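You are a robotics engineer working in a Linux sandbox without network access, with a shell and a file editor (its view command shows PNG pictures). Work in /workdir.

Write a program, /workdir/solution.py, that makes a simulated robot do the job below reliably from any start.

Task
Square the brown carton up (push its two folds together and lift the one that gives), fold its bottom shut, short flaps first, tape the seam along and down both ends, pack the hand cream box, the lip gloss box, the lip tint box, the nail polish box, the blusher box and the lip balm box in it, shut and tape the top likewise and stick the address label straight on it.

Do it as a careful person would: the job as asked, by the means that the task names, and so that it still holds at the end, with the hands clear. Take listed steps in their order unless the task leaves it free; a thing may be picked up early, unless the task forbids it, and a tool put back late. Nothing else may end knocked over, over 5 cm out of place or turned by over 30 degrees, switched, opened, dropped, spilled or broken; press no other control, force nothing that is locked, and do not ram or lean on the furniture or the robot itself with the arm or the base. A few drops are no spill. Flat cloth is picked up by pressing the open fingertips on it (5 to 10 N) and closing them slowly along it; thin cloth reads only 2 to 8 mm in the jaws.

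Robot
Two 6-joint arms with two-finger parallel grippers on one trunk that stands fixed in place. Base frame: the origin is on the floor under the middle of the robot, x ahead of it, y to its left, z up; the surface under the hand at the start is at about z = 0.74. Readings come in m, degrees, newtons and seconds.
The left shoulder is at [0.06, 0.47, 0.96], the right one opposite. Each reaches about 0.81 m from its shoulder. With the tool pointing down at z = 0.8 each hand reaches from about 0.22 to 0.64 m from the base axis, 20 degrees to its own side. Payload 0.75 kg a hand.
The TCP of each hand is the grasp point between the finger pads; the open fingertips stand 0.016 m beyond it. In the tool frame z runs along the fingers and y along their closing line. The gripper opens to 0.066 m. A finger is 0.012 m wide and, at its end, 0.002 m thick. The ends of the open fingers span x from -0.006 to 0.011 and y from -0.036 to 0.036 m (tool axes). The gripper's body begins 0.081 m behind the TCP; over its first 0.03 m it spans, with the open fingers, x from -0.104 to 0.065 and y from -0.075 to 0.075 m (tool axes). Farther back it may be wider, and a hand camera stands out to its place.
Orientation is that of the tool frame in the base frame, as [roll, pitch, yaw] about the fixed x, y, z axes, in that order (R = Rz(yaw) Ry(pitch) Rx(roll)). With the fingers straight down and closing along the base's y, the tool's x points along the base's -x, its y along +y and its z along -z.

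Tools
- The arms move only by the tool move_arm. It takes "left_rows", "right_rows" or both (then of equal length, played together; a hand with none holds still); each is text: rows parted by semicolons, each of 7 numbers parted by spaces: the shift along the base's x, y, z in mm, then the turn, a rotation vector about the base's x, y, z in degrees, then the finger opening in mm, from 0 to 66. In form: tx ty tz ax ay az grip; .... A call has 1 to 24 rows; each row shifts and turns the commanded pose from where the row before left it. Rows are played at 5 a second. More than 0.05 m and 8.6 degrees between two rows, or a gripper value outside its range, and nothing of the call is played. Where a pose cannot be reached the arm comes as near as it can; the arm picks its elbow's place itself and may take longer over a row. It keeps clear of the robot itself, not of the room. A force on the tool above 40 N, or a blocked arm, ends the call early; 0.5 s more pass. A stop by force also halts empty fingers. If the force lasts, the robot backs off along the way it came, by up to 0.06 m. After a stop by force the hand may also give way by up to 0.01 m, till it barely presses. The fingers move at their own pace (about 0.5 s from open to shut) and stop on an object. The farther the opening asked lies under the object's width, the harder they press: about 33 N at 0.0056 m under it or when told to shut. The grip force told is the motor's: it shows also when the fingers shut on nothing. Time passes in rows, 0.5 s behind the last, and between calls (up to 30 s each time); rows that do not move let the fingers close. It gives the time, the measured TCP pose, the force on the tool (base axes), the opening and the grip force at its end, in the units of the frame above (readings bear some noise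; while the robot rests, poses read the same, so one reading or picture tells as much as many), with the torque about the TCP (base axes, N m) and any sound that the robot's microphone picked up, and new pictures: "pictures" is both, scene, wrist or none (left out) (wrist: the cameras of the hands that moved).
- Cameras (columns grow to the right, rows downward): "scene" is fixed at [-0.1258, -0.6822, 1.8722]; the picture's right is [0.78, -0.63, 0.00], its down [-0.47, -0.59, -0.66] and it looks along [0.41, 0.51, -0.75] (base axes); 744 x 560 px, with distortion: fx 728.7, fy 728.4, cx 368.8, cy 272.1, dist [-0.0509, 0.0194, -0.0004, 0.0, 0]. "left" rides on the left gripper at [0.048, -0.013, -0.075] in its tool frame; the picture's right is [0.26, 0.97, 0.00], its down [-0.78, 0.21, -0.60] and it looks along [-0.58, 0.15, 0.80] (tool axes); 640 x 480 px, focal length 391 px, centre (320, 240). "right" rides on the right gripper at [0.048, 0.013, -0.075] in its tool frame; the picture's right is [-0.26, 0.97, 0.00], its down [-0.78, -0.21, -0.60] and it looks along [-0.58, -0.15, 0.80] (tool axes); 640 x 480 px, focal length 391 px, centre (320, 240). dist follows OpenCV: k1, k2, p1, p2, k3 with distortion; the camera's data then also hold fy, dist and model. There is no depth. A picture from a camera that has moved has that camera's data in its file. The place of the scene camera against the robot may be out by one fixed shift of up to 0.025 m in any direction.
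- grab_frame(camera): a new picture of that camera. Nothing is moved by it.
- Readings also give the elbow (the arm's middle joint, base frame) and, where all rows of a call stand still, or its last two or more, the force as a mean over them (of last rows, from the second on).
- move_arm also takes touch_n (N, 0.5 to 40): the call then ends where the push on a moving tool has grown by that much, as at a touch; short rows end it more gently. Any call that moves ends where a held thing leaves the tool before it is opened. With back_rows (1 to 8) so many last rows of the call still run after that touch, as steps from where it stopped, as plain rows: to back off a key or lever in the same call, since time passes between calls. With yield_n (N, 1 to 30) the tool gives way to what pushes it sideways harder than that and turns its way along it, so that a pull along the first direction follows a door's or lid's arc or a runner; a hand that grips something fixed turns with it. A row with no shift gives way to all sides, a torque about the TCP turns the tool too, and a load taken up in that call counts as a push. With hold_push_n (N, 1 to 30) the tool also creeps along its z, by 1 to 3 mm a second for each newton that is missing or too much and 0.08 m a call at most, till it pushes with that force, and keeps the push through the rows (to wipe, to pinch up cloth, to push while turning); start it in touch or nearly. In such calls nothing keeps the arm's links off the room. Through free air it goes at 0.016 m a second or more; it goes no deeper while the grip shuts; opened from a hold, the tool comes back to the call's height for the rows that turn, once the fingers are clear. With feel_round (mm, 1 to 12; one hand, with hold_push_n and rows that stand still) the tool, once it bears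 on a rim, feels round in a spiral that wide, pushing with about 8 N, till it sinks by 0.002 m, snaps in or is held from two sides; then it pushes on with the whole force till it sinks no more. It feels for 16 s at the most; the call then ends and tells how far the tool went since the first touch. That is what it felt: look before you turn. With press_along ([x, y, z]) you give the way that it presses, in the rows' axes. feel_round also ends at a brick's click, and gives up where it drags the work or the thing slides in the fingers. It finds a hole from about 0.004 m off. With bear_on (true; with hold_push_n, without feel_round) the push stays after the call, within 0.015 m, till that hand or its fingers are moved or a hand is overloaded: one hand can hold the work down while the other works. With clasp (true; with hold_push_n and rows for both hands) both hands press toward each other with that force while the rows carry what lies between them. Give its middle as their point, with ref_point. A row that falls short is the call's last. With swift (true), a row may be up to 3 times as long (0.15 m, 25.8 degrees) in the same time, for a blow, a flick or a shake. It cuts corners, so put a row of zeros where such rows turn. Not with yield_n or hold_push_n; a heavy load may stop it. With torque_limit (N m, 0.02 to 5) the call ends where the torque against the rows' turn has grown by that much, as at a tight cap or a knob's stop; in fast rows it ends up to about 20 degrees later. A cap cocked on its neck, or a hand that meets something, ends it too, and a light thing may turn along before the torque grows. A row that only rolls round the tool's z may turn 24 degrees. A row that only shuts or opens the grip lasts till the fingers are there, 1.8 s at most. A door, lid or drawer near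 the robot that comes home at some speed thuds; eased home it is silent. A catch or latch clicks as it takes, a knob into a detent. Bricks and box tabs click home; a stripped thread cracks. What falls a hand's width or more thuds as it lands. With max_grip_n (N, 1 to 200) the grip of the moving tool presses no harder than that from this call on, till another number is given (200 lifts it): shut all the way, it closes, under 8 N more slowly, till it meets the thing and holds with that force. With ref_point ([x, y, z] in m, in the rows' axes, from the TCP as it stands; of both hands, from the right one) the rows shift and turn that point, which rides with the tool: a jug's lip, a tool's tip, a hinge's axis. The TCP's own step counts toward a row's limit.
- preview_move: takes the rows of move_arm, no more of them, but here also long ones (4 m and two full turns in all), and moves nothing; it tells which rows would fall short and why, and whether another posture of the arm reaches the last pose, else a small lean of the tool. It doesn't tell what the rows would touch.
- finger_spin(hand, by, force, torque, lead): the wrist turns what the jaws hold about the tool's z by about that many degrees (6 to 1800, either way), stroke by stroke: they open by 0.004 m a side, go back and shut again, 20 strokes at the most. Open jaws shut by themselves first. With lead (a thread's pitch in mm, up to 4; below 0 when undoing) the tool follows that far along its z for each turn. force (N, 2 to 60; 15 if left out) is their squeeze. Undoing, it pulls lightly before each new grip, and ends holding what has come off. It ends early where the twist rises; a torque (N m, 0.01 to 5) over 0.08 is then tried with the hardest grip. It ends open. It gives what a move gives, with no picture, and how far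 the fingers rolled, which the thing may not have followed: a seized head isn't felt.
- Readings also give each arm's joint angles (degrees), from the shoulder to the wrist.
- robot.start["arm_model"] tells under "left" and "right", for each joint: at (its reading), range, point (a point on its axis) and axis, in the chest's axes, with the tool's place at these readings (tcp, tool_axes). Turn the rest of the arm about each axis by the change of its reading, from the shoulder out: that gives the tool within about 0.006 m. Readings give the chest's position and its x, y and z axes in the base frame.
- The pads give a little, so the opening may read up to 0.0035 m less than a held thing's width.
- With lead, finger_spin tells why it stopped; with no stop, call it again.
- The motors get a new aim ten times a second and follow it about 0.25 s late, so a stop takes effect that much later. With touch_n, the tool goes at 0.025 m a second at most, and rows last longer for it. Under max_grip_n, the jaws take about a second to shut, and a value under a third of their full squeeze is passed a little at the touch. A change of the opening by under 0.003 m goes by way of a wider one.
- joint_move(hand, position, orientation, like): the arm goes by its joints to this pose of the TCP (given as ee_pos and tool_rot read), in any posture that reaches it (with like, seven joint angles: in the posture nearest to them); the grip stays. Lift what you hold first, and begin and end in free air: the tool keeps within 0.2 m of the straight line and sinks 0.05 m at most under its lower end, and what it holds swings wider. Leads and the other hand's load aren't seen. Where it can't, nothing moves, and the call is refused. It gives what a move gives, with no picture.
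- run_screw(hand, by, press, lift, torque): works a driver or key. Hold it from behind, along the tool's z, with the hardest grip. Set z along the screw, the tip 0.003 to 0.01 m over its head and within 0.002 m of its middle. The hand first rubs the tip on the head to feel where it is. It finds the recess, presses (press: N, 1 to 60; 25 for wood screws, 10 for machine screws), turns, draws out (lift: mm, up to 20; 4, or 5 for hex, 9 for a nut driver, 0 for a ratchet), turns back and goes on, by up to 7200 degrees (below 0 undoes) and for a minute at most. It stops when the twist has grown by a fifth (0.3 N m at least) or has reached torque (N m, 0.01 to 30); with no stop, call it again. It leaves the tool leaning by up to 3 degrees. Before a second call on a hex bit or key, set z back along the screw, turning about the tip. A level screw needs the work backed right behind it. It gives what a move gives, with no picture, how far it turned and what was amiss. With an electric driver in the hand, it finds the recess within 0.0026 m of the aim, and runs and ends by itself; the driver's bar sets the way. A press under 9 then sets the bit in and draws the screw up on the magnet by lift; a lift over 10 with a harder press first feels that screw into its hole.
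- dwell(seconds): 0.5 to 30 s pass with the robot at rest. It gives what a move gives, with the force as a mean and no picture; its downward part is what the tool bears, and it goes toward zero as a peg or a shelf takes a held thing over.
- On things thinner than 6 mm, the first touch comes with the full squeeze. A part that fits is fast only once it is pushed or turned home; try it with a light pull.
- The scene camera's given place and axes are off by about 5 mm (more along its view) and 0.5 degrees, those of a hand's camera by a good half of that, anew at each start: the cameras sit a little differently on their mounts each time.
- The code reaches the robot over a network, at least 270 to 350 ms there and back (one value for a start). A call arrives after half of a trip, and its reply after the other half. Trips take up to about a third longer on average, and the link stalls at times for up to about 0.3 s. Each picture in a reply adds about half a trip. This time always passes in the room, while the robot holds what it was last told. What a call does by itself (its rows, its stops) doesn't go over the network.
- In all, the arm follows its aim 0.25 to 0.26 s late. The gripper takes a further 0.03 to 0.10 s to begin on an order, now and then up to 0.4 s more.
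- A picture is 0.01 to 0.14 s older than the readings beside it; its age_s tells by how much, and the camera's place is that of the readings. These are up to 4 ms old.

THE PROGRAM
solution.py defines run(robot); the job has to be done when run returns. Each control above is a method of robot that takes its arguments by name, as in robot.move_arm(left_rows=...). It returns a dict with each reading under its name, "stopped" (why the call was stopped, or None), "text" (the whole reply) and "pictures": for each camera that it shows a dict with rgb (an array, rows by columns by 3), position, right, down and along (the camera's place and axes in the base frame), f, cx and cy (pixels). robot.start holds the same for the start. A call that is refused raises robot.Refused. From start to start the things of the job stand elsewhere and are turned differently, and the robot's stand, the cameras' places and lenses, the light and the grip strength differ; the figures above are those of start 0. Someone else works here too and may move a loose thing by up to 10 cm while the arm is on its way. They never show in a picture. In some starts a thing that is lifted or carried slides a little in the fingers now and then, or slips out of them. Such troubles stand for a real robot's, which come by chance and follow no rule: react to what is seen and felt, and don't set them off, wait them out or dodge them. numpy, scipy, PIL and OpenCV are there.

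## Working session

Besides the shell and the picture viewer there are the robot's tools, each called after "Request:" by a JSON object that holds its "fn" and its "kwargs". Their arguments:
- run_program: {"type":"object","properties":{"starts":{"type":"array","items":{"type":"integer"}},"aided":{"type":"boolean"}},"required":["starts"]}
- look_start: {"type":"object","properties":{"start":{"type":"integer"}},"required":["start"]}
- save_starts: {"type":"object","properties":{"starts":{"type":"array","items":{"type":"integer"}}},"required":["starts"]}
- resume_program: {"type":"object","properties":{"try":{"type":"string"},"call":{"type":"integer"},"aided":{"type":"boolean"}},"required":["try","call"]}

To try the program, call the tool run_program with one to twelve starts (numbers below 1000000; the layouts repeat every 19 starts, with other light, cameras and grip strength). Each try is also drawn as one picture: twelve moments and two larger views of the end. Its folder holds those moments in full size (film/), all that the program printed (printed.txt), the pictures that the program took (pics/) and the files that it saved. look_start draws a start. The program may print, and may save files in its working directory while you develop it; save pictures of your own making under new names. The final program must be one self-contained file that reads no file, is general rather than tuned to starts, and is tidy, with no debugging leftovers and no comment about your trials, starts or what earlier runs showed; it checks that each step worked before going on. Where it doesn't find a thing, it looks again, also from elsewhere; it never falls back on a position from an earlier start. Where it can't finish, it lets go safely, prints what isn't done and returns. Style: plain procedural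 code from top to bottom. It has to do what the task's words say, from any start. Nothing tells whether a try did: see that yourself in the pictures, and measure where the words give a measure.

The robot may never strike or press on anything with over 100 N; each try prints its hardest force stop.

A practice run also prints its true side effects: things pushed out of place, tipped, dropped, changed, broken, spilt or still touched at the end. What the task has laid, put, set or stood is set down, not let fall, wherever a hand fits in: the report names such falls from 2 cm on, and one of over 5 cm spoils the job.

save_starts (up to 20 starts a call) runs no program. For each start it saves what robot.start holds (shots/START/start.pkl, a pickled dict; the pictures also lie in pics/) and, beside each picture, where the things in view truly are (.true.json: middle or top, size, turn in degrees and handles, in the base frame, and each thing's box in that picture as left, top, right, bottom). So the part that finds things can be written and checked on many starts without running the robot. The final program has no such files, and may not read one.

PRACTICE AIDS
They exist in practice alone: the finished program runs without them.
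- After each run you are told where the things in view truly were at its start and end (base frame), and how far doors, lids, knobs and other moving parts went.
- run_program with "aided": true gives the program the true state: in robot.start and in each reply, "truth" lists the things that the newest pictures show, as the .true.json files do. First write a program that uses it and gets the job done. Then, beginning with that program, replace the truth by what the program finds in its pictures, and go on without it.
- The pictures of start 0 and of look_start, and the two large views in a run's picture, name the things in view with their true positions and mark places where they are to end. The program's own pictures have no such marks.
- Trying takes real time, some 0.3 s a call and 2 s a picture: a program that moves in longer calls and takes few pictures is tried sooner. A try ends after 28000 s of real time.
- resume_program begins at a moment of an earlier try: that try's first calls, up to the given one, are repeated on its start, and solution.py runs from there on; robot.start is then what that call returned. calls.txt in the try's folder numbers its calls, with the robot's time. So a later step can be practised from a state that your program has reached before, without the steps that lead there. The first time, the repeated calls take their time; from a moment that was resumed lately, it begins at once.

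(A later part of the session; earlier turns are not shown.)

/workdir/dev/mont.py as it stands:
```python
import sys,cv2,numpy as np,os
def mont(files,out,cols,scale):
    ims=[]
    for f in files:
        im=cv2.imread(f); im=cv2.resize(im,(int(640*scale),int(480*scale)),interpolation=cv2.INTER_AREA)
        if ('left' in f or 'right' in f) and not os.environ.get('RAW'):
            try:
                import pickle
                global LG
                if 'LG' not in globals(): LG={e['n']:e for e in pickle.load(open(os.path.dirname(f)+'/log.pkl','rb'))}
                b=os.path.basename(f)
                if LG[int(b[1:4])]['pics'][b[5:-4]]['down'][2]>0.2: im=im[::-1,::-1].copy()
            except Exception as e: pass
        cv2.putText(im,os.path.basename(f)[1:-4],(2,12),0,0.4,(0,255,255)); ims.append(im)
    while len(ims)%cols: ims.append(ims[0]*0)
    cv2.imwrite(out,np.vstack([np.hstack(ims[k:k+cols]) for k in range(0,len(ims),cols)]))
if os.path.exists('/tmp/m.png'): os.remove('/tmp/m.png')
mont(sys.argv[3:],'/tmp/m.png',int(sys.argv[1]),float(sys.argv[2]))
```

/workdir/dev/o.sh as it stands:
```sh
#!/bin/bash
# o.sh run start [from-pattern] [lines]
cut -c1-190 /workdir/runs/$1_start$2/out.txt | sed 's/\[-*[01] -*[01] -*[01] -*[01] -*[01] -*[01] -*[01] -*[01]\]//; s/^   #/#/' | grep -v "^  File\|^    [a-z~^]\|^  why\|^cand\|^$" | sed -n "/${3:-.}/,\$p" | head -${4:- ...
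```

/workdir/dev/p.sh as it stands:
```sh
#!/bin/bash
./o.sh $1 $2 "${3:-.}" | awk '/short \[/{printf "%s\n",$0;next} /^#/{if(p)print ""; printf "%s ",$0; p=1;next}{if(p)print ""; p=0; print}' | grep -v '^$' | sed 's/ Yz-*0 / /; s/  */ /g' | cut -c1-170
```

```bash
cd /workdir/dev; cat a_base.py c_plan.py
```

```text
import cv2
import numpy as np
from scipy.ndimage import map_coordinates
from scipy.spatial.transform import Rotation

TABLE = 0.74
HANDS = ("left", "right")
SIDE = {"left": 1.0, "right": -1.0}
EX, EY, EZ = np.eye(3)
rad, deg, norm = np.radians, np.degrees, np.linalg.norm

# What the program knows at the moment: last reply, commands, calibration, things.
S = {}


class Unfinished(Exception):
    """A step did not work out and cannot be made good."""


# ---------------------------------------------------------------- geometry

def vec(*v):
    return np.array(v, float)


def unit(v):
    return np.asarray(v, float) / norm(v)


def wrap(a):
    return (a + np.pi) % (2 * np.pi) - np.pi


def turn(v):
    return Rotation.from_rotvec(v).as_matrix()


def turn_of(R):
    return Rotation.from_matrix(R).as_rotvec()


def rot_y(a):
    c, s = np.cos(a), np.sin(a)
    return np.array([[c, 0, s], [0, 1, 0], [-s, 0, c]])


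def rot_z(a):
    c, s = np.cos(a), np.sin(a)
    return np.array([[c, -s, 0], [s, c, 0], [0, 0, 1]])


def heading(a):
    return vec(np.cos(a), np.sin(a), 0)


def bearing(v):
    return np.arctan2(v[1], v[0])


def tool(z, x=None, y=None):
    """Tool axes with the fingers along z and either x or y as near as may be to the one given."""
    z = unit(z)
    x = unit(np.cross(y, z)) if x is None else unit(x - z * np.dot(x, z))
    return np.column_stack([x, np.cross(z, x), z])


# ---------------------------------------------------------------- arm model

SHOULDER = {h: vec(0.06, 0.47 * SIDE[h], 0.96) for h in HANDS}
JOINT_SIGN = {"left": vec(-1, 1, 1, -1, 1, -1), "right": np.ones(6)}
LIMITS = rad([[-120, 120], [-80, 64], [30, 165], [-164, 164], [10, 116], [-164, 164]])
UPPER_ARM, FOREARM, HAND = vec(0.0595, 0, 0.3), 0.3, 0.1997
SAG = rad([0, 1.0, 1.15, 4.2, 3.2, 0])
FRICTION = rad([0.12, 0.53, 0.35, 0.17, 0.2, 0.18])
STIFFNESS = vec(65, 400, 340, 70, 130, 10)
TIP = 0.016


def chain(hand, q):
    """TCP, tool axes, and a point on and the direction of each joint's axis."""
    base = rot_z(q[0])
    upper = base @ rot_y(q[1])
    fore = upper @ rot_y(q[2])
    rolled = fore @ rot_z(q[3])
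    R = rolled @ rot_y(q[4]) @ rot_z(q[5])
    elbow = SHOULDER[hand] + upper @ UPPER_ARM
    wrist = elbow + FOREARM * fore[:, 2]
    points = np.array([SHOULDER[hand], SHOULDER[hand], elbow, wrist, wrist, wrist])
    axes = np.array([EZ, base[:, 1], base[:, 1], fore[:, 2], rolled[:, 1], R[:, 2]])
    return wrist + HAND * R[:, 2], R, points, axes


def fk(hand, q):
    return chain(hand, q)[:2]


def solve(hand, p, R, branch=1):
    """Joint angles that put the tool at p, R, whatever their limits, or None beyond the reach."""
    w = p - HAND * R[:, 2] - SHOULDER[hand]
    upper = norm(UPPER_ARM)
    c = (w @ w - upper ** 2 - FOREARM ** 2) / (2 * upper * FOREARM)
    if abs(c) > 1:
        return None
    bend, crook = np.arccos(c), np.arctan2(UPPER_ARM[0], UPPER_ARM[2])
    lift = np.arctan2(norm(w[:2]), w[2]) - crook
    lift -= np.arctan2(FOREARM * np.sin(bend), upper + FOREARM * c)
    M = (rot_z(bearing(w)) @ rot_y(lift + bend + crook)).T @ R
    return vec(bearing(w), lift, bend + crook, np.arctan2(branch * M[1, 2], branch * M[0, 2]),
               branch * np.arccos(np.clip(M[2, 2], -1, 1)), np.arctan2(branch * M[2, 1], -branch * M[2, 0]))


def room_in_joints(q):
    """How far the joints are from their limits, the stretched elbow and the straight wrist."""
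    return -1.0 if q is None else min((q - LIMITS[:, 0]).min(), (LIMITS[:, 1] - q).min())


def ik(hand, p, R, slack=0.0):
    q = solve(hand, p, R)
    return q if room_in_joints(q) > -slack else None


def sag(hand, q):
    """How far each joint hangs beyond its command under the arm's own weight."""
    p, R, points, axes = chain(hand, q)
    masses = ((points[2], 1.0, 2), (points[3], 1.0, 3), (p - 0.1 * R[:, 2], 0.8, 6))
    load = np.zeros(6)
    for at, mass, joints in masses:
        load[:joints] -= mass * np.cross(axes, at - points)[:joints, 2]
    return SAG * load


def give(hand, q, force):
    """How far each joint gives way when the fingertips push with a force."""
    p, R, points, axes = chain(hand, q)
    return np.cross(axes, p + TIP * R[:, 2] - points) @ force / STIFFNESS


def read_pose(hand, reply):
    R = Rotation.from_euler("xyz", reply[hand + "_tool_rot"], degrees=True).as_matrix()
    return np.array(reply[hand + "_ee_pos"], float), R


def read_joints(hand, reply):
    q = rad(np.delete(reply[hand + "_joint angles"], 2)) * JOINT_SIGN[hand]
    finer = solve(hand, *read_pose(hand, reply), 1 if q[4] > 0 else -1)
    return finer if finer is not None and np.abs(finer - q).max() < 0.01 else q


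def joints(hand):
    return read_joints(hand, S["reply"]) + S["offset"][hand]


def where(hand):
    """The tool's true pose, by the last reading and the calibration."""
    return fk(hand, joints(hand))


def aim(hand):
    """The pose the tool was last sent to."""
    return fk(hand, S["q"][hand])


def width(hand):
    return S["reply"][hand + "_width"]


# ---------------------------------------------------------------- motion

def call(name, **arguments):
    """Call a control. Readings that its reply lacks are kept from the one before."""
    S["reply"] = {**S["reply"], "pictures": {}, "heard": "", **getattr(S["robot"], name)(**arguments)}
    S["heard"] += " %s" % S["reply"]["heard"] if S["reply"]["heard"] else ""
    return S["reply"]


def command_pose(hand, q):
    """The command that brings the joints to q in spite of offset, sag and friction."""
    drag = np.clip(S["drag"][hand] + (q - S["q"][hand]) / rad(0.25), -1, 1)
    S["drag"][hand], S["q"][hand] = drag, q
    extra = FRICTION * drag + give(hand, q, S["push"][hand]) - sag(hand, q)
    return fk(hand, q - S["offset"][hand] + extra)


def row_text(hand, q, grip):
    (p0, R0), (p1, R1) = S["command"][hand], command_pose(hand, q)
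    shift, swing = p1 - p0, turn_of(R1 @ R0.T)
    shift *= min(1, 0.0495 / max(norm(shift), 1e-9))
    swing *= min(1, rad(8.5) / max(norm(swing), 1e-9))
    S["command"][hand], S["grip"][hand] = (p0 + shift, turn(swing) @ R0), grip
    return " ".join("%.3f" % v for v in (*shift * 1000, *deg(swing), grip * 1000))


def take_stop(hands):
    """After a stop the robot's command is near the measured pose."""
    for h in hands:
        S["command"][h], S["q"][h], S["drag"][h] = read_pose(h, S["reply"]), joints(h), np.zeros(6)
    S["unsure"] = set(HANDS)


def trim(hand):
    """In free air, what the tool is off its aim tells where the robot's command truly stands."""
    share = 1.0 if hand in S["unsure"] else 0.5
    S["unsure"].discard(hand)
    (p0, R0), (p1, R1), (p, R) = aim(hand), where(hand), S["command"][hand]
    S["command"][hand] = p + share * (p1 - p0), turn(share * turn_of(R1 @ R0.T)) @ R


def play(tracks, pictures=None, **options):
    """Play a list of (joints, opening) for each hand. False if the robot stopped on the way."""
    count = max(len(t) for t in tracks.values())
    for start in range(0, count, 24):
        span = range(start, min(start + 24, count))
        rows = {h + "_rows": ";".join(row_text(h, *t[min(k, len(t) - 1)]) for k in span)
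                for h, t in tracks.items()}
        if pictures and span[-1] == count - 1:
            rows["pictures"] = pictures
        reply = call("move_arm", **rows, **options)
        if reply["stopped"] or "out of reach" in reply["text"]:
            take_stop(tracks)
            return False
    return True


def between(a, b, t):
    return a[0] + (b[0] - a[0]) * t, turn(turn_of(b[1] @ a[1].T) * t) @ a[1]


def rows_needed(a, b, speed):
    angle = deg(norm(turn_of(b[1] @ a[1].T)))
    return int(np.ceil(max(norm(b[0] - a[0]) / (speed * 0.2), angle / min(7.0, speed * 60), 1)))


def track_through(hand, poses, slack=0.0):
    """Joint angles along the poses, or None if they do not follow each other within the limits."""
    track = []
    for p, R in poses:
        q = ik(hand, p, R, slack)
        if q is None or (track and np.abs(q - track[-1]).max() > 1.0):
            return None
        track.append(q)
    return track


def move(paths, speed=0.1, grip=None, rest=0, **options):
    """Move the hands in step, in straight lines through their lists of poses."""
    last = {h: aim(h) for h in paths}
    poses = {h: [] for h in paths}
    for k in range(max(len(p) for p in paths.values())):
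        goal = {h: p[min(k, len(p) - 1)] for h, p in paths.items()}
        count = max(rows_needed(last[h], goal[h], speed) for h in paths)
        for h in paths:
            poses[h] += [between(last[h], goal[h], (i + 1) / count) for i in range(count)]
        last = goal
    tracks = {}
    for h in paths:
        track = track_through(h, [aim(h)] + poses[h] + poses[h][-1:] * rest, rad(5))
        if track is None:
            raise Unfinished("the %s hand cannot reach %s" % (h, np.round(last[h][0], 2)))
        opening = (grip or {}).get(h, S["grip"][h])
        tracks[h] = [(q, opening) for q in track[1:]]
    return play(tracks, **options)


def go(hand, p, R=None, speed=0.1, grip=None, **options):
    goal = (np.asarray(p, float), aim(hand)[1] if R is None else R)
    return move({hand: [goal]}, speed, None if grip is None else {hand: grip}, **options)


def set_grip(hand, opening, rest=2, **options):
    return play({hand: [(S["q"][hand], opening)] * (1 + rest)}, **options)


def joint_line(hand, q0, q1, step=0.04):
    count = max(1, int(np.abs(q1 - q0).max() / rad(14)))
    for _ in range(60):
        track = [q0 + (q1 - q0) * k / count for k in range(count + 1)]
        poses = [fk(hand, q) for q in track]
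        if all(norm(b[0] - a[0]) < step and norm(turn_of(b[1] @ a[1].T)) < rad(7.3)
               for a, b in zip(poses, poses[1:])):
            break
        count += 1 + count // 10
    return track[1:]


def joint_track(hand, stations):
    track = [S["q"][hand]]
    for q in stations:
        track += joint_line(hand, track[-1], q)
    return track[1:]


def swing(goals, grip=None, rest=0, **options):
    """Move the hands by their joints, in straight lines through their lists of postures."""
    tracks = {h: joint_track(h, stations) + stations[-1:] * rest for h, stations in goals.items()}
    return play({h: [(q, (grip or {}).get(h, S["grip"][h])) for q in t] for h, t in tracks.items()}, **options)


def jump(hand, q):
    """Let the robot find its own way to a posture; this also makes its command known."""
    before = {key: S[key][hand] for key in ("q", "drag")}
    p, R = command_pose(hand, q)
    try:
        call("joint_move", hand=hand, position=p.tolist(),
             orientation=Rotation.from_matrix(R).as_euler("xyz", degrees=True).tolist(),
             like=np.insert(deg(q * JOINT_SIGN[hand]), 2, 0).tolist())
    except S["robot"].Refused:
        S["q"][hand], S["drag"][hand] = before["q"], before["drag"]
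        return False
    S["command"][hand] = p, R
    S["unsure"].discard(hand)
    if S["reply"]["stopped"]:
        take_stop([hand])
    return not S["reply"]["stopped"]


def begin(robot):
    S.clear()
    S.update(robot=robot, reply=robot.start, heard="", command={}, q={}, drag={},
             grip={h: 0.066 for h in HANDS}, offset={h: np.zeros(6) for h in HANDS},
             push={h: np.zeros(3) for h in HANDS},
             things={}, held={h: np.zeros((0, 4)) for h in HANDS},
             mount={c: np.zeros(6) for c in HANDS + ("scene",)})
    take_stop(HANDS)



# ---------------------------------------------------------------- keeping clear

# Balls (x, y, z, radius) that cover a finger, and the rest of the hand, in tool axes.
FINGER_BALLS = np.array([[3, 2, 11, 6], [2, 5, -4, 10], [0, 9, -24, 16], [0, 11, -50, 24]]) / 1000
HAND_BALLS = np.array([[0, y, -94, 22] for y in (-58, -29, 0, 29, 58)]
                      + [[50, 0, -90, 18], [28, 0, -95, 20], [-97, 0, -115, 30], [-60, 0, -112, 24],
                         [-8, 0, -125, 34], [-8, 0, -162, 34], [0, 0, -200, 36]]) / 1000
DOWN = tool(-EZ, x=-EX)
LIFTS = ((0.05, 0), (0, 0.05), (0.1, 0), (0.07, 0.07), (0.15, 0))


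def block(centre, yaw, half):
    """An upright box, in the form that boards() gives."""
    return np.array([centre], float), rot_z(yaw).T[None], np.array([half], float)


def joined(boxes):
    return tuple(np.concatenate(part) for part in zip(*boxes))


FURNITURE = joined([block((0.5, 0, TABLE - 0.5), 0, (1, 2, 0.5)), block((-0.3, 0, 0.33), 0, (0.5, 2, 0.5)),
                    block((0, 0, 1.9), 0, (2, 2, 0.5)),
                    (np.array([[0.80, 0, 0.85]]), rot_y(rad(20)).T[None], np.array([[0.12, 0.45, 0.25]]))])


def balls_of(hand, q, opening=None, fingers=True):
    """Balls that cover the arm, the hand and what it holds."""
    p, R, points, _ = chain(hand, q)
    gap = vec(0, (S["grip"][hand] if opening is None else opening) / 2, 0, 0)
    local = [HAND_BALLS]
    if fingers:
        local += [FINGER_BALLS + gap, (FINGER_BALLS + gap) * (1, -1, 1, 1), S["held"][hand]]
    local = np.vstack(local)
    forearm = np.linspace(points[3], points[2], 7)[1:]
    return np.vstack([np.column_stack([p + local[:, :3] @ R.T, local[:, 3]]),
                      np.column_stack([forearm, np.full(6, 0.036)])])


def surroundings(leave_out=()):
    """Boxes for the furniture and for all things whose place is known."""
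    things = dict(S["things"], **({"carton": box_boards(S["box"])} if "box" in S else {}))
    return joined([FURNITURE] + [boxes for name, boxes in things.items() if name not in leave_out])


def gap_to_boxes(balls, boxes):
    centres, axes, halves = boxes
    beyond = np.abs((balls[None, :, :3] - centres[:, None]) @ axes.transpose(0, 2, 1)) - halves[:, None]
    return (norm(np.maximum(beyond, 0), axis=2) + np.minimum(beyond.max(2), 0) - balls[:, 3]).min()


def gap_between(a, b):
    return (norm(a[:, None, :3] - b[None, :, :3], axis=2) - a[:, 3:] - b[:, 3]).min()


def other_hand(hand):
    return HANDS[hand == "left"]


def finer(poses, step=0.03):
    """The poses, with more between them."""
    result = poses[:1]
    for a, b in zip(poses, poses[1:]):
        count = rows_needed(a, b, step * 5)
        result += [between(a, b, (k + 1) / count) for k in range(count)]
    return result


def merit(paths, opening=None, leave_out=(), step=0.03):
    """How much room the joints and the hands' bodies have along paths; below 0 they won't do."""
    boxes, worst, swept = surroundings(leave_out), np.inf, {}
    for h, path in paths.items():
        track = track_through(h, finer(path, step))
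        if track is None:
            return -1.0
        worst = min(worst, 0.1 * min(room_in_joints(q) for q in track),
                    *(gap_to_boxes(balls_of(h, q, fingers=False), boxes) for q in track))
        swept[h] = [balls_of(h, ik(h, *pose), opening) for pose in path]
    if len(paths) == 2:
        worst = min(worst, *(gap_between(a, b) for a, b in zip(swept["left"], swept["right"])))
    return worst


def best_of(candidates, enough=0.02, **options):
    """Of several sets of paths, the first with enough room, or else the one with the most."""
    best = (0.0, None)
    for paths in candidates:
        best = max(best, (merit(paths, **options), paths), key=lambda item: item[0])
        if best[0] >= enough:
            break
    if best[1] is None:
        raise Unfinished("the hands have no room for their next move")
    return best[1]


def way_to(hand, goal, beside, opening, margin=0.02):
    """Postures to go through to reach a goal, clear of the things and of the other arm's balls."""
    boxes, start = surroundings(), S["q"][hand]

    def gap(q):
        balls = balls_of(hand, q, opening)
        return min(gap_to_boxes(balls, boxes), gap_between(balls, beside))

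    def length(a, b):
        return np.abs((b - a) * (0.6, 0.5, 0.4, 0.2, 0.22, 0.13)).sum()

    def free(a, b):
        for t in np.linspace(0, 1, int(length(a, b) / 0.025) + 3)[1:-1]:
            q = a + (b - a) * t
            if gap(q) < min(margin, *(g - 0.004 + 0.05 * length(q, end) for end, g in ends)):
                return False
        return True

    def raised(q):
        p, R = fk(hand, q)
        return [r for r in (ik(hand, p + up * EZ - back * R[:, 2], R) for up, back in LIFTS) if r is not None]

    def shortened(way):
        k = next(k for k in range(len(way) - 1, 0, -1) if k == 1 or free(way[0], way[k]))
        return way[k:] if k == len(way) - 1 else way[k:k + 1] + shortened(way[k:])

    ends = [(start, gap(start)), (goal, gap(goal))]
    if free(start, goal):
        return [goal]
    random = np.random.default_rng(0)
    trees, hints = ([[start]], [[goal]]), (raised(start), raised(goal))
    for attempt in range(600):
        own = attempt % 2
        if hints[own]:
            q = hints[own].pop(0)
        else:
            q = start + (goal - start) * random.uniform() + rad([0, -25, -5, 0, 0, 0]) * random.uniform(0, 2)
            q = np.clip(q + random.normal(size=6) * (0.2 + attempt / 500), *LIMITS.T)
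        if gap(q) > margin:
            branch, rest = (min(trees[k], key=lambda way: length(way[-1], q)) for k in (own, 1 - own))
            if free(branch[-1], q):
                trees[own].append(branch + [q])
                if free(q, rest[-1]):
                    return shortened((branch + [q] + rest[::-1])[::1 - 2 * own])
    return None


def travel(goals, grip=None, **options):
    """Take one hand or both to postures through free air."""
    grip = {h: (grip or {}).get(h, S["grip"][h]) for h in goals}
    wide = {h: max(S["grip"][h], grip.get(h, 0)) for h in HANDS}
    for order in (list(goals), list(goals)[::-1]):
        at, ways = dict(S["q"]), {}
        for h in order:
            o = other_hand(h)
            ways[h], at[h] = way_to(h, goals[h], balls_of(o, at[o], wide[o]), wide[h]), goals[h]
        if all(way is not None for way in ways.values()):
            break
    else:
        raise Unfinished("there is no free way for the hands")
    together = [ways]
    if len(ways) == 2:
        tracks = [joint_track(h, ways[h]) for h in HANDS]
        if any(gap_between(*(balls_of(h, t[min(k, len(t) - 1)], wide[h]) for h, t in zip(HANDS, tracks))) < 0.015
               for k in range(max(map(len, tracks)))):
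            together = [{h: ways[h]} for h in order]
    for part in together:
        if not swing(part, grip, rest=1, **options):
            raise Unfinished("a hand was stopped on its way")
        for h in part:
            trim(h)


def enter(paths, grip=None, **options):
    """Take the hands to the first poses of their paths."""
    travel({h: ik(h, *path[0]) for h, path in paths.items()}, grip, **options)


def parked(hand):
    return ik(hand, vec(0.30, 0.50 * SIDE[hand], 1.06), DOWN)


def park(*hands):
    travel({h: parked(h) for h in hands})


def look(hand, eye, target):
    """A picture of the target by a hand's camera, from as near to eye as the arm has room."""
    boxes, o = surroundings(), other_hand(hand)
    beside = balls_of(o, S["q"][o])
    for back in (0, 0.03, 0.06, 0.1, 0.15):
        place = eye + back * unit(SHOULDER[hand] + 0.15 * EZ - eye)
        options = []
        for roll in rad(np.arange(0, 360, 20)):
            axes = tool(target - place, y=heading(bearing(place - SHOULDER[hand])) + 0.5 * EZ) @ rot_z(roll)
            R = axes @ turn(-0.15 * EX) @ CAMERA_AXES[hand].T
            q = ik(hand, place - R @ CAMERA_AT[hand], R)
            if q is not None:
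                balls = balls_of(hand, q, 0.066)
                if min(gap_to_boxes(balls, boxes), gap_between(balls, beside)) > 0.025:
                    options.append((np.abs(q - S["q"][hand]).sum() + abs(q[3]), q))
        if options:
            travel({hand: min(options, key=lambda item: item[0])[1]}, {hand: 0.066}, pictures="wrist")
            return snap(hand)
    return None
```

```bash
cd /workdir/dev; ./p.sh 053 6 | head -120; ls ../runs/053_start6/pics | tail -30
```

```text
taping place [0.355 0.006 0.74 ] 158.0 0.01626568857525448
cpu 3.146257527
#89 l[2 4 1] r[5 -4 1] box [413 72 859] X-88/-0 Yz-90 sh93 [-0 83 -3 89 0 -1 -0 -1] 
#90 l[0 1 -3] r[2 -3 2] box [396 56 859] X-75/0 Yz-90 sh93 [0 83 -3 89 0 -1 -0 -1] 
#91 l[-1 1 -2] r[1 -3 2] box [384 41 859] X-58/-0 Yz-90 sh93 [0 83 -3 89 0 -1 -0 -1] 
#92 l[-1 2 -0] r[1 -2 3] box [372 28 859] X-43/-0 Yz-90 sh93 [0 83 -3 89 0 -1 -0 -1] 
#93 l[0 2 -1] r[3 -5 2] box [361 12 859] X-26/0 Yz-90 sh87 [0 83 -3 89 0 -1 -0 -1] 
#94 l[0 1 1] r[4 -4 5] box [362 12 859] X-26/-0 Yz-90 sh87 [1 83 -3 89 0 -1 -0 -1] 
#97 box [361 13 859] X-26/-0 Yz-90 sh87 [1 83 -3 89 0 -1 -0 -1] 
CKPT shoved call 97 t 277.5
#100 l[2 1 3] r[0 -0 1] box [361 13 859] X-26/-0 Yz-90 sh87 [1 83 -3 89 0 -1 -0 -1] 
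#101 l[1 1 1] r[-2 -3 -0] box [360 10 859] X-27/0 Yz-90 sh87 [3 83 -1 89 0 -1 -0 -1] 
#102 l[4 4 1] r[-2 -2 1] box [361 12 859] X-28/-0 Yz-90 sh89 [22 83 16 89 0 -1 -0 -1] 
#103 l[10 6 3] r[-2 -3 1] box [358 9 859] X-28/0 Yz-90 sh89 [49 86 33 89 0 -1 -0 -1] 
#104 l[11 6 3] r[-2 -2 -1] box [360 12 859] X-28/0 Yz-90 sh89 [73 88 63 89 0 -1 -0 -1] 
#105 l[11 6 5] r[-2 -0 3] box [361 14 859] X-28/0 Yz-90 sh89 [90 90 86 90 0 -1 -0 -1] 
#106 box [361 14 859] X-28/0 Yz-90 sh89 [90 90 90 90 0 -1 -0 -1] 
#107 box [359 12 859] X-28/0 Yz-90 sh90 [53 87 53 89 0 -1 -0 -1] 
#109 box [359 12 859] X-28/0 Yz-90 sh90 [53 87 53 89 0 -1 -0 -1] 
CKPT long call 109 t 318.6
 hold gamma 33 tip [-36. -16. -6.] twist 0 roller [ 0.467 -0.095 0.905] tilt 73
#120 box [359 12 859] X-28/-0 Yz-90 sh90 [53 87 53 89 0 -1 -0 -1] 
CKPT ready0 call 120 t 354.1
#121 l[-2 -1 -2] r[-2 -0 3] box [358 11 859] X-27/-0 Yz-90 sh90 [56 88 58 89 0 -1 -0 -1] 
#122 l[-2 -1 2] r[-2 0 3] box [358 11 859] X-27/-0 Yz-90 sh90 [90 90 90 90 0 -1 -0 -1] 
roll -0.135 -0.050 -3 #124 miss [-0.4 -0.6 -7.2] w 0.0218
 hold gamma 33 tip [-37. -17. -6.] twist -0 roller [ 0.479 -0.054 0.849] tilt 89
roll -0.115 -0.043 -3 #125 miss [-0.1 0.4 -8. ] w 0.0218
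 hold gamma 33 tip [-37. -17. -7.] twist -0 roller [ 0.462 -0.042 0.856] tilt 89
roll -0.115 -0.043 -3 #126 miss [ 7.1 2.9 -8.9] w 0.0218
 hold gamma 33 tip [-38. -17. -7.] twist -2 roller [ 0.462 -0.039 0.853] tilt 89
roll -0.108 -0.043 -3 #127 miss [ 3.2 1.6 -8.1] w 0.0221
 hold gamma 33 tip [-38. -17. -7.] twist -3 roller [ 0.461 -0.04 0.854] tilt 89
[128] heard: rip
roll -0.105 -0.018 -3 #128 miss [ 1.7 -0.8 -12.8] w 0.0222
 hold gamma 33 tip [-38. -17. -7.] twist -3 roller [ 0.461 -0.041 0.874] tilt 89
[129] heard: rip
roll -0.105 0.004 -3 #129 miss [ 3.9 -0.9 -12.1] w 0.0222
 hold gamma 32 tip [-39. -17. -7.] twist -4 roller [ 0.46 -0.045 0.896] tilt 88
roll -0.115 0.007 -3 #130 miss [ 5.8 1. -1. ] w 0.0218
 hold gamma 33 tip [-39. -16. -6.] twist -1 roller [ 0.458 -0.04 0.911] tilt 90
roll -0.109 0.031 0 #131 miss [ 0.8 -0.6 -8.7] w 0.0218
 hold gamma 33 tip [-39. -16. -7.] twist -1 roller [ 0.457 -0.043 0.927] tilt 89
roll -0.074 0.031 0 #132 miss [ 0.5 2. -5.6] w 0.0218
 hold gamma 33 tip [-39. -16. -7.] twist -1 roller [ 0.427 -0.023 0.93 ] tilt 89
[134] heard: rip
roll -0.074 0.012 0 #134 miss [-0.3 0.8 3.2] w 0.0218
 hold gamma 32 tip [-39. -16. -8.] twist 0 roller [ 0.422 -0.025 0.921] tilt 89
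[135] heard: rip, rip
roll -0.030 0.015 10 #135 miss [-6.8 0.2 0.2] w 0.0218
 hold gamma 32 tip [-39. -16. -8.] twist 0 roller [ 0.389 -0.01 0.921] tilt 89
#135 box [358 10 859] X-27/-0 Yz-90 sh89 [90 90 90 90 0 -1 -0 -1] 
#138 l[1 -1 1] r[4 -3 0] box [358 10 859] X-27/-0 Yz-90 sh89 [90 90 90 90 0 -1 -0 -1] 
[139] heard: rip, rip, rip
roll 0.040 0.015 25 #139 miss [-10.2 -1.7 -0.5] w 0.0218
 hold gamma 33 tip [-40. -15. -10.] twist -1 roller [0.334 0.018 0.92 ] tilt 89
[140] heard: rip, rip, rip
roll 0.090 0.015 50 #140 miss [-9.1 -5.4 -3.4] w 0.0218
 hold gamma 33 tip [-40. -14. -11.] twist -2 roller [0.289 0.039 0.92 ] tilt 89
[141] heard: rip
roll 0.112 0.015 56 #141 miss [-5.6 -5.2 -4.6] w 0.0218
 hold gamma 33 tip [-40. -15. -12.] twist -1 roller [0.265 0.049 0.92 ] tilt 88
roll 0.115 -0.002 56 #142 miss [ 4.5 -2.1 -5.3] w 0.0218
 hold gamma 34 tip [-41. -15. -12.] twist -0 roller [0.254 0.061 0.898] tilt 90
roll 0.115 -0.002 56 #143 miss [ 2.6 0.1 -7.6] w 0.0218
 hold gamma 34 tip [-40. -15. -12.] twist 1 roller [0.254 0.064 0.893] tilt 91
[144] heard: rip
roll 0.118 -0.002 56 #144 miss [-9.6 1. -6.6] w 0.0222
 hold gamma 33 tip [-41. -15. -11.] twist 5 roller [0.255 0.064 0.886] tilt 92
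roll 0.108 -0.002 56 #145 miss [ -7.7 0.8 -15.2] w 0.0234
 hold gamma 31 tip [-41. -15. -11.] twist 7 roller [0.252 0.058 0.873] tilt 91
[146] heard: snap
roll 0.100 -0.020 54 #146 miss [ -0.3 1.9 -11. ] w 0.0234
 hold gamma 30 tip [-41. -15. -11.] twist 7 roller [0.251 0.057 0.859] tilt 91
roll 0.100 -0.034 50 #147 miss [ 0.3 2.6 -9.4] w 0.0234
 hold gamma 30 tip [-42. -15. -12.] twist 8 roller [0.249 0.059 0.847] tilt 91
#147 box [358 10 859] X-27/-0 Yz-90 sh89 [90 90 90 90 0 -1 -0 -1] 
roll 0.120 -0.036 50 #148 miss [ 2.3 0. -3.1] w 0.0232
 hold gamma 31 tip [-42. -15. -12.] twist 6 roller [0.235 0.064 0.854] tilt 91
heard rip rip rip rip, rip rip, rip, rip rip, rip, rip rip rip snap
#148 box [358 10 859] X-27/-0 Yz-90 sh89 [90 90 90 90 0 -1 -0 -1] 
roll 0.150 -0.060 26 #149 miss [ 2.1 0.5 -6.8] w 0.0221
 hold gamma 34 tip [-43. -16. -11.] twist 2 roller [0.221 0.084 0.833] tilt 91
roll 0.150 0.040 25 #150 miss [ 1.3 -0.8 -9.8] w 0.0221
 hold gamma 34 tip [-43. -15. -11.] twist 2 roller [0.219 0.081 0.93 ] tilt 90
 hold gamma 27 tip [-50. -18. -12.] twist 0 roller [ 0.571 -0.218 0.773] tilt 19
 #156 r t 439.8 p [ 0.378 -0.219 0.836] err [0.6 2.4 1.7] [ 0.5 -0.5 0.1] F [-0.7, 0.7, 3.8] [-0.23, -0.04, -0.18] w 0.0219
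 hold gamma 8 tip [-52. -17. -12.] twist 0 roller [ 0.567 -0.221 0.774] tilt 0
 #157 r t 442.4 p [ 0.366 -0.222 0.775] err [-0.7 0.6 0.4] [-0. -0.1 0.1] F [-1.8, -1.5, 12.5] [0.02, 0.41, 0.0] w 0.0217
#163 box [358 11 859] X-27/-0 Yz-90 sh89 [90 90 90 90 0 -1 -0 -1] 
CKPT taped call 163 t 459.8
CKPT end call 163 t 459.8
114_right.json
114_right.png
125_left.json
125_left.png
127_right.json
127_right.png
140_left.json
140_left.png
141_right.json
141_right.png
153_left.json
153_left.png
154_scene.json
154_scene.png
157_left.json
157_left.png
168_left.json
168_left.png
171_left.json
171_left.png
198_right.json
198_right.png
201_left.json
201_left.png
```

```bash
cd /workdir/dev; P=../runs/053_start6/pics; python3 mont.py 3 0.75 $P/153_left.png $P/154_scene.png $P/157_left.png $P/168_left.png $P/198_right.png $P/201_left.png
```

```text
(no output)
```

View /tmp/m.png

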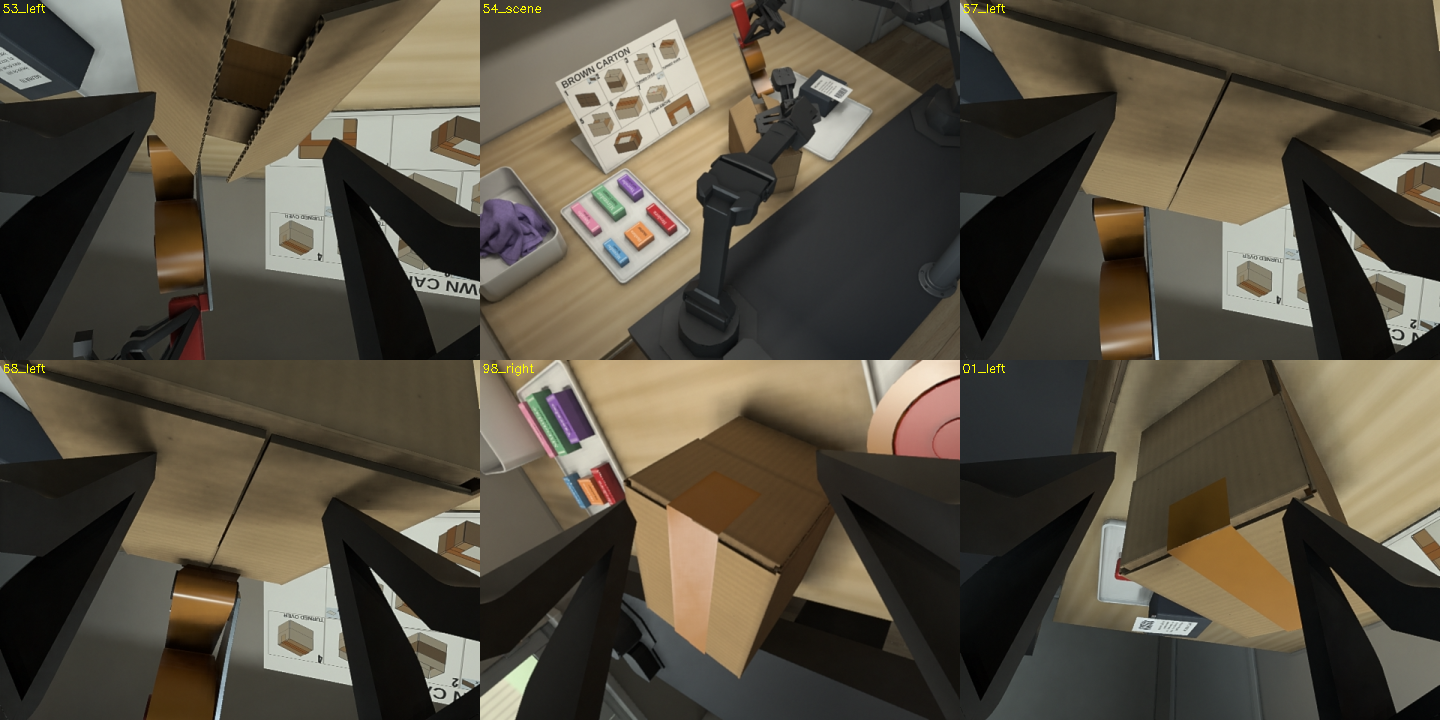

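```bash
cd /workdir/dev; cat g_handle.py j_pack.py x26.py
```

```text
# ---------------------------------------------------------------- moving the carton with both hands

SPRING, CREASE = rad(50), (0.32, 0.16)
OUTER = vec(LONG / 2 + BOARD, DEEP / 2, SHORT / 2 + BOARD)


def box_boards(box):
    """The twelve boards of a carton given by its middle, axes, shear and flap angles."""
    up = vec(np.cos(box["shear"]), 0, np.sin(box["shear"]))
    return boards(box["at"] - box["R"] @ up * SHORT / 2, box["R"], box["shear"], box["flaps"])


def box_corners(box):
    centres, axes, halves = box_boards(box)
    signs = np.array([[a, b, c] for a in (-1, 1) for b in (-1, 1) for c in (-1, 1)])
    return (centres[:, None] + np.einsum("si,bi,bij->bsj", signs, halves, axes)).reshape(-1, 3)


def tip_pose(point, R, local=(0.003, 0, TIP)):
    """The tool pose that has a point of the fingertips at the given place."""
    return point - R @ np.array(local), R


def wall_touch(point, normal, lean, angle):
    """Fingertips on a wall, with the hand leaning from the wall's normal toward a direction along it."""
    z = -(normal * np.cos(angle) + lean * np.sin(angle))
    return tip_pose(point, tool(z, x=-lean), (-0.002, 0, TIP))


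def carried(pose, before, after):
    """A pose that moves along with the carton."""
    R = after["R"] @ before["R"].T
    return after["at"] + R @ (pose[0] - before["at"]), R @ pose[1]


def shifted(pose, by):
    return pose[0] + by, pose[1]


def long_axis(box):
    """The direction of the seam, pointing to the left."""
    return box["R"][:, 0] * np.sign(box["R"][1, 0])


def clasp_path(stations, hand, rise, lean, angle, swivel):
    """A hand's way to an end wall of the carton, along with it through the stations, and off it again.

    Without a swivel the hand turns with the carton; with one it keeps that heading."""
    box = stations[0]
    normal = long_axis(box) * SIDE[hand]
    point, across = box["at"] + normal * OUTER[0] + rise, np.cross(EZ, long_axis(box))
    touch = wall_touch(point, rot_z(swivel or 0) @ normal, across * np.cos(lean) + EZ * np.sin(lean), angle)
    way = [carried(touch, box, s) for s in stations]
    if swivel is not None:
        way = [shifted(touch, carried((point, touch[1]), box, s)[0] - point) for s in stations]
    last = stations[-1]["R"] @ box["R"].T @ normal
    return [shifted(touch, 0.025 * normal + 0.02 * EZ)] + way + [shifted(way[-1], 0.02 * last + 0.02 * EZ)]


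def clasp(stations, rise, attitudes, opening, force=4.0):
    """Clasp the carton's end walls between the fingertips of both hands and take it through some poses."""
    stations, paths = [S["box"]] + stations, {}
    for h in HANDS:
        paths.update(best_of(({h: clasp_path(stations, h, rise, *a)} for a in attitudes), leave_out=("carton",)))
    enter(paths, {h: opening for h in HANDS})
    move({h: paths[h][1:2] for h in HANDS}, 0.05)
    for k, station in enumerate(stations):
        axis = station["R"] @ stations[0]["R"].T @ long_axis(stations[0])
        S["push"] = {h: -force * SIDE[h] * axis for h in HANDS}
        move({h: [paths[h][k + 1]] for h in HANDS}, 0.1, rest=0 if k else 2)
        st()
    relax()
    move({h: paths[h][-1:] for h in HANDS}, 0.05)
    S["box"] = resting(stations[-1])


def shove(place, seam, lift=0.0):
    """Bring the standing carton to a place, with its seam along a heading."""
    box = S["box"]
    angle = wrap(seam - bearing(long_axis(box)))
    count = 1 + int(abs(angle) / rad(22))
    stations = [dict(box, R=rot_z(angle * k / count) @ box["R"],
                     at=box["at"] + (place - box["at"]) * (1, 1, 0) * k / count + lift * EZ) for k in range(1, count + 1)]
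    attitudes = [(np.pi / 2, rad(a), angle / 2 + rad(off)) for off in (0, -10, -20, -30, 10) for a in (55, 62)]
    clasp(stations + [resting(stations[-1])], 0.022 * EZ, attitudes, 0.0)


def tumble(place):
    """Turn the carton over by a quarter, its upper side away from the robot."""
    box = S["box"]
    axis = long_axis(box)
    stations = []
    for share, gap in ((0, 0.008), (0.33, 0.012), (0.67, 0.012), (1, 0.012), (1, -0.002)):
        R = rot_z(share * wrap(np.pi / 2 - bearing(axis))) @ turn(axis * share * np.pi / 2) @ box["R"]
        stations.append(resting(dict(box, R=R, at=box["at"] + share * (place - box["at"])), gap))
    attitudes = [(rad(lean), rad(a), None) for a in (45, 55, 35, 25) for lean in (90, 70, 80, 60, 110, 50)]
    clasp(stations, 0.035 * np.cross(EZ, axis), attitudes, 0.05)


def hinge(box, flap):
    """A flap's hinge: its middle, and the directions along it, along the open flap and into the carton."""
    centres, axes, _ = box_boards(dict(box, flaps=np.zeros(8)))
    along, out, inward = axes[4 + flap]
    return centres[4 + flap] - out * FLAP / 2, along, out, inward


def resting(box, gap=0.0):
    """The carton raised or lowered until its lowest corner is a gap above the table."""
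    return dict(box, at=box["at"] + EZ * (TABLE + gap - box_corners(box)[:, 2].min()))


def stand_up(place, yaw):
    """Pinch the uppermost flap that faces the robot and stand the lying carton on its other end."""
    box = S["box"]
    flap = max(range(8), key=lambda k: hinge(box, k)[0][2] - hinge(box, k)[2][0])
    middle, along, out, inward = hinge(box, flap)
    axis = unit(np.cross(out, EZ))
    stations = []
    for share, gap in ((0.4, 0.004), (0.7, 0.01), (1, 0.015), (1, -0.003)):
        R = rot_z(share * wrap(yaw - bearing(axis))) @ turn(axis * share * np.pi / 2) @ box["R"]
        stations.append(resting(dict(box, R=R, at=box["at"] + share * (place - box["at"])), gap))
    candidates = []
    for pitch in rad([24, 32, 40]):
        for skew in rad([20, -20, 27, -27, 35, -35, 5, -5, 48, -48]):
            for h in sorted(HANDS, key=lambda h: -SIDE[h] * (middle[1] - 0.02)):
                for flip in (1, -1):
                    R = tool(along * np.sin(skew) - out * np.cos(skew), y=flip * inward)
                    grasp, first = (tip_pose(middle + out * (FLAP - 0.024), turn(axis * a) @ R) for a in (0, pitch))
                    way = [shifted(first, -0.04 * first[1][:, 2]), first] + [carried(grasp, box, s) for s in stations]
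                    candidates.append({h: way + [shifted(way[-1], -0.045 * way[-1][1][:, 2])]})
    paths = best_of(candidates, 0.012, leave_out=("carton",))
    (h, path), = paths.items()
    travel({h: ik(h, *path[0]), other_hand(h): parked(other_hand(h))}, {h: 0.05})
    move({h: path[1:2]}, 0.06)
    set_grip(h, 0)
    st()
    for pose in path[2:-1]:
        move({h: [pose]}, 0.1); st()
    set_grip(h, 0.05)
    move({h: path[-1:]}, 0.06)
    S["box"] = resting(stations[-1])


def upper_flaps(box):
    """The short and the long flaps at the end of the carton that is up."""
    first = 0 if box["R"][2, 1] < 0 else 4
    return (first + 1, first + 3), (first, first + 2)


def on_flap(box, flap, angle, radius, face=1):
    """A point on the outer (1) or inner (-1) face of a flap that is folded in by an angle."""
    middle, _, out, inward = hinge(box, flap)
    c, s = np.cos(angle), np.sin(angle)
    return middle + radius * (out * c + inward * s) + face * BOARD / 2 * (out * s - inward * c)


def flap_push(box, flap, angle, radius, face):
    """The force that it takes to hold a flap at an angle."""
    _, _, out, inward = hinge(box, flap)
    moment = CREASE[flap % 2] * face * np.clip(2 * face * (angle - box["flaps"][flap]) / SPRING, 0, 1)
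    return (inward * np.cos(angle) - out * np.sin(angle)) * moment / radius


def relax():
    S["push"] = {h: np.zeros(3) for h in HANDS}


def flap_path(box, flap, hand, steps, face, slant):
    """The closed fingers' way to a flap, along with it through steps of (angle, radius, lean), and off it."""
    _, along, _, inward = hinge(box, flap)
    sideways = along * np.sign(along[1]) * SIDE[hand] * np.tan(slant)
    way = []
    for angle, radius, lean in steps:
        point = on_flap(box, flap, rad(angle), radius, face)
        if face > 0 > angle:
            point = on_flap(box, flap, rad(angle), FLAP) - (FLAP - radius) * EZ
        R = tool(inward * np.tan(rad(lean)) - EZ - sideways, x=-inward if (flap % 2 == 1) == (face > 0) else inward)
        toward = face * (inward * np.cos(rad(angle)) - EZ * np.sin(rad(angle)))
        way.append(tip_pose(point, R, (0.003 + 0.005 * np.clip(4 * toward @ R[:, 0], -1, 1), 0, TIP)))
    back = [shifted(pose, 0.004 * EZ) for pose in way[-2:-4:-1]]
    return [shifted(way[0], 0.06 * EZ)] + way + back + [shifted(back[-1], 0.07 * EZ - 0.02 * R[:, 2])]


def bend_pair(pair, steps, face, slants, seconds):
    """Bend two facing flaps at once, one with each hand, so that the light carton stays put."""
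    box = S["box"]
    options = [dict(zip(HANDS, order)) for order in (pair, pair[::-1])]
    options = [flaps for flaps in options if hinge(box, flaps["left"])[0][1] > hinge(box, flaps["right"])[0][1] - 0.1]
    paths = best_of(({h: flap_path(box, flaps[h], h, steps, face, rad(slant)) for h in HANDS}
                     for slant in slants for flaps in options), 0.01, opening=0.0, leave_out=("carton",))
    flaps = {h: min(pair, key=lambda k: norm(hinge(box, k)[0] - paths[h][1][0])) for h in HANDS}
    enter(paths, {h: 0.0 for h in HANDS})
    for k, (angle, radius, _) in enumerate(steps):
        S["push"] = {h: flap_push(box, flaps[h], rad(angle), radius, face) for h in HANDS}
        move({h: [paths[h][k + 1]] for h in HANDS}, 0.06); st()
        if max(norm(where(h)[0] - aim(h)[0]) for h in HANDS) > 0.025:
            break
    else:
        call("dwell", seconds=seconds); truth_box()
    relax()
    move({h: paths[h][len(steps) + 1:] for h in HANDS}, 0.08); truth_box()
    box["flaps"][list(pair)] = rad(steps[-1][0]) - face * SPRING


def lead_in(pair, lean):
    """Steps that gather two flaps from wherever they stand until they are upright."""
    first = deg(S["box"]["flaps"][list(pair)].min()) - 24
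    return [(angle, 0.056, lean) for angle in np.linspace(min(first, -15), 0, 2 + int(abs(first) / 35))]


def fold_short_flaps():
    """Push both short flaps in, and on past their place, so that they stay shut."""
    pair = upper_flaps(S["box"])[0]
    steps = [(20, 0.055, 35), (45, 0.052, 35), (70, 0.047, 35), (95, 0.04, 35), (130, 0.025, 30), (151, 0.021, 24)]
    bend_pair(pair, lead_in(pair, 35) + steps, 1, (0,), 12)


def fold_long_flaps():
    """Press both long flaps shut once; they spring half open again."""
    pair = upper_flaps(S["box"])[1]
    steps = [(20, 0.056, 30), (45, 0.052, 30), (70, 0.048, 30), (92, 0.044, 30)]
    bend_pair(pair, lead_in(pair, 30) + steps, 1, (0, 15, -15, 30), 12)


def spread_flaps():
    """Bend all four upper flaps outward, to make room for the hand."""
    steps = [(angle, 0.058, 0) for angle in (20, 0, -30, -60, -90, -118)]
    for pair, slants in zip(upper_flaps(S["box"]), ((0,), (16, 20, 24, 28, 35))):
        bend_pair(pair, steps, -1, slants, 8)


# ---------------------------------------------------------------- packing

# Size (width, length, height), place along the carton, height of what it lies on, lean of the hand there.
# The tall boxes lie near the middle, where the short flaps can be pushed down past them.
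GOODS = {"hand cream box": (vec(0.038, 0.110, 0.034), -0.024, 0.0, 0),
         "lip gloss box": (vec(0.026, 0.110, 0.026), -0.072, 0.0, 22),
         "lip tint box": (vec(0.028, 0.100, 0.028), 0.072, 0.0, 22),
         "nail polish box": (vec(0.034, 0.078, 0.034), 0.025, 0.0, 0),
         "blusher box": (vec(0.054, 0.060, 0.024), 0.0, 0.032, 0),
         "lip balm box": (vec(0.026, 0.078, 0.026), 0.0, 0.056, 0)}
FLOOR = TABLE + 0.0065


def packing_path(name, at, yaw, tilt, flip):
    """The left hand's way down to a box on the tray, up again, and down to its place in the carton."""
    size, along, under, lean = GOODS[name]
    box, length = S["box"], flip * heading(yaw) * np.sign(np.cos(yaw) + 0.6 * np.sin(-yaw))
    seam = long_axis(box)
    across = flip * np.cross(seam, EZ)
    down = -EZ * np.cos(tilt) + flip * length * np.sin(tilt)
    grasp = tip_pose(at + EZ * (size[2] / 2 - 0.014), tool(down, x=-length))
    edge = box["at"] * (1, 1, 0) + seam * (along - np.sign(along) * size[0] / 2) + EZ * (FLOOR + under + 0.005)
    slant = turn(np.cross(EZ, -seam) * np.sign(along) * rad(lean))
    middle = edge + slant @ (seam * np.sign(along) * size[0] / 2 + EZ * size[2] / 2)
    R = slant @ rot_z(wrap(bearing(across) - bearing(length)))
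    put = middle + R @ (grasp[0] - at), R @ grasp[1]
    over = shifted(put, 0.06 * slant[:, 2])
    return ([shifted(grasp, -0.07 * down), grasp, shifted(grasp, 0.07 * EZ)],
            [shifted(over, (0.95 - over[0][2]) * EZ), over, put])


def pack(name):
    size = GOODS[name][0]
    at, yaw = S["goods"][name]
    opening = min(0.066, size[0] + 0.022)
    options = [packing_path(name, at, yaw, rad(tilt), flip) for tilt in (0, 7, 14, 21) for flip in (1, -1)]
    merits = [min(merit({"left": path}) for path in pair) for pair in options]; say(name,np.round(merits,3))
    pick, put = next((pair for pair, m in zip(options, merits) if m > 0.006), options[int(np.argmax(merits))])
    enter({"left": pick}, {"left": opening})
    move({"left": pick[1:2]}, 0.06, rest=1)
    set_grip("left", 0)
    del S["things"][name]
    move({"left": pick[2:]}, 0.08)
    S["held"]["left"] = np.array([[x, 0, 0.018, 0.024] for x in (-0.035, 0, 0.035)])
    enter({"left": put})
    move({"left": put[1:2]}, 0.08)
    move({"left": put[2:]}, 0.04, rest=1); st(); gd(name)
    set_grip("left", min(0.066, size[0] + 0.008))
    S["held"]["left"] = np.zeros((0, 4))
    move({"left": put[1::-1]}, 0.08); gd(name)
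RESUME=('038_start11',204)
def lt():
    t=T('address label'); top,seam,far=lid(S['box'])
    if t: d=vec(*t['centre'])+(0.005,0.003,0)-top; say('   label #%d'%N[0],'s/f/h',np.round([d@seam,d@far,d[2]],3),t['yaw'],t['tilt'],t['foot_top_z'],'w',width('right'))
def main():
    truth_things(); park('left'); box=S['box']; top,seam,far=lid(box)
    c=vec(0.441+0.005,-0.398+0.003,0.82); h=heading(rad(6))
    def pinch(point,h,beta,psi=rad(-40)):
        t=np.cos(beta)*h-np.sin(beta)*EZ; y=np.sin(beta)*h+np.cos(beta)*EZ
        return tip_pose(point,tool(t*np.cos(psi)+np.cross(EZ,h)*np.sin(psi),y=f*y))
    mid=top-0.015*far; f=1
    g=pinch(c-h*0.038,h,rad(40))
    P=[shifted(g,-0.04*h+0.03*EZ),shifted(g,-0.035*h),g,shifted(g,-0.02*h+0.02*EZ),shifted(g,-0.04*h+0.12*EZ),
          pinch(mid-0.019*seam+0.13*EZ,seam,rad(25)),pinch(mid-0.019*seam+0.1*EZ,seam,rad(25)),pinch(mid-0.019*seam+0.06*EZ,seam,rad(25)),pinch(mid-0.029*seam+0.035*EZ,seam,rad(25)),pinch(mid-0.036*seam+0.012*EZ,seam,rad(25))]
    why({'right':P})
    enter({'right':P},{'right':0.03})
    move({'right':P[1:2]},0.05,rest=1); trim('right')
    move({'right':P[2:3]},0.04,rest=1)
    set_grip('right',0)
    move({'right':P[3:5]},0.04)
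    t=np.cos(0.9)*h-np.sin(0.9)*EZ; S['held']['right']=np.array([[*((t*d+np.cross(EZ,h)*w)@g[1]+(0,0,TIP)),0.022] for d in (0.02,0.075) for w in (-0.02,0.02)])
    enter({'right':P[5:]}); move({'right':P[6:7]},0.1,rest=2)
    way=[shifted(p,-0.015*far) for p in straddle(box,0.04,rad(35))]
    enter({'left':[shifted(way[0],0.05*seam)]},{'left':0.05},pictures='both'); lt()
    for p in P[7:]: move({'right':[p]},0.03,rest=1); pics('left'); lt()
    move({'left':way[:2]},0.06); S['push']['left']=-8*EZ
    move({'left':way[2:]},0.04,rest=2,pictures='both'); lt()
    set_grip('right',0.012); lt()
    move({'right':[shifted(P[-1],-0.04*seam+0.008*EZ),shifted(P[-1],-0.09*seam+0.04*EZ)]},0.03,rest=1); pics('left','scene'); lt()
    for s in (0.012,-0.016,-0.045):
        relax(); move({'left':[shifted(way[2],0.015*EZ+(s-0.03)*seam)]},0.06); S['push']['left']=-8*EZ
        move({'left':[shifted(way[2],(s-0.04)*seam)]},0.04,rest=2); lt()
    relax(); move({'left':way[:1]},0.06,pictures='both'); lt()
```

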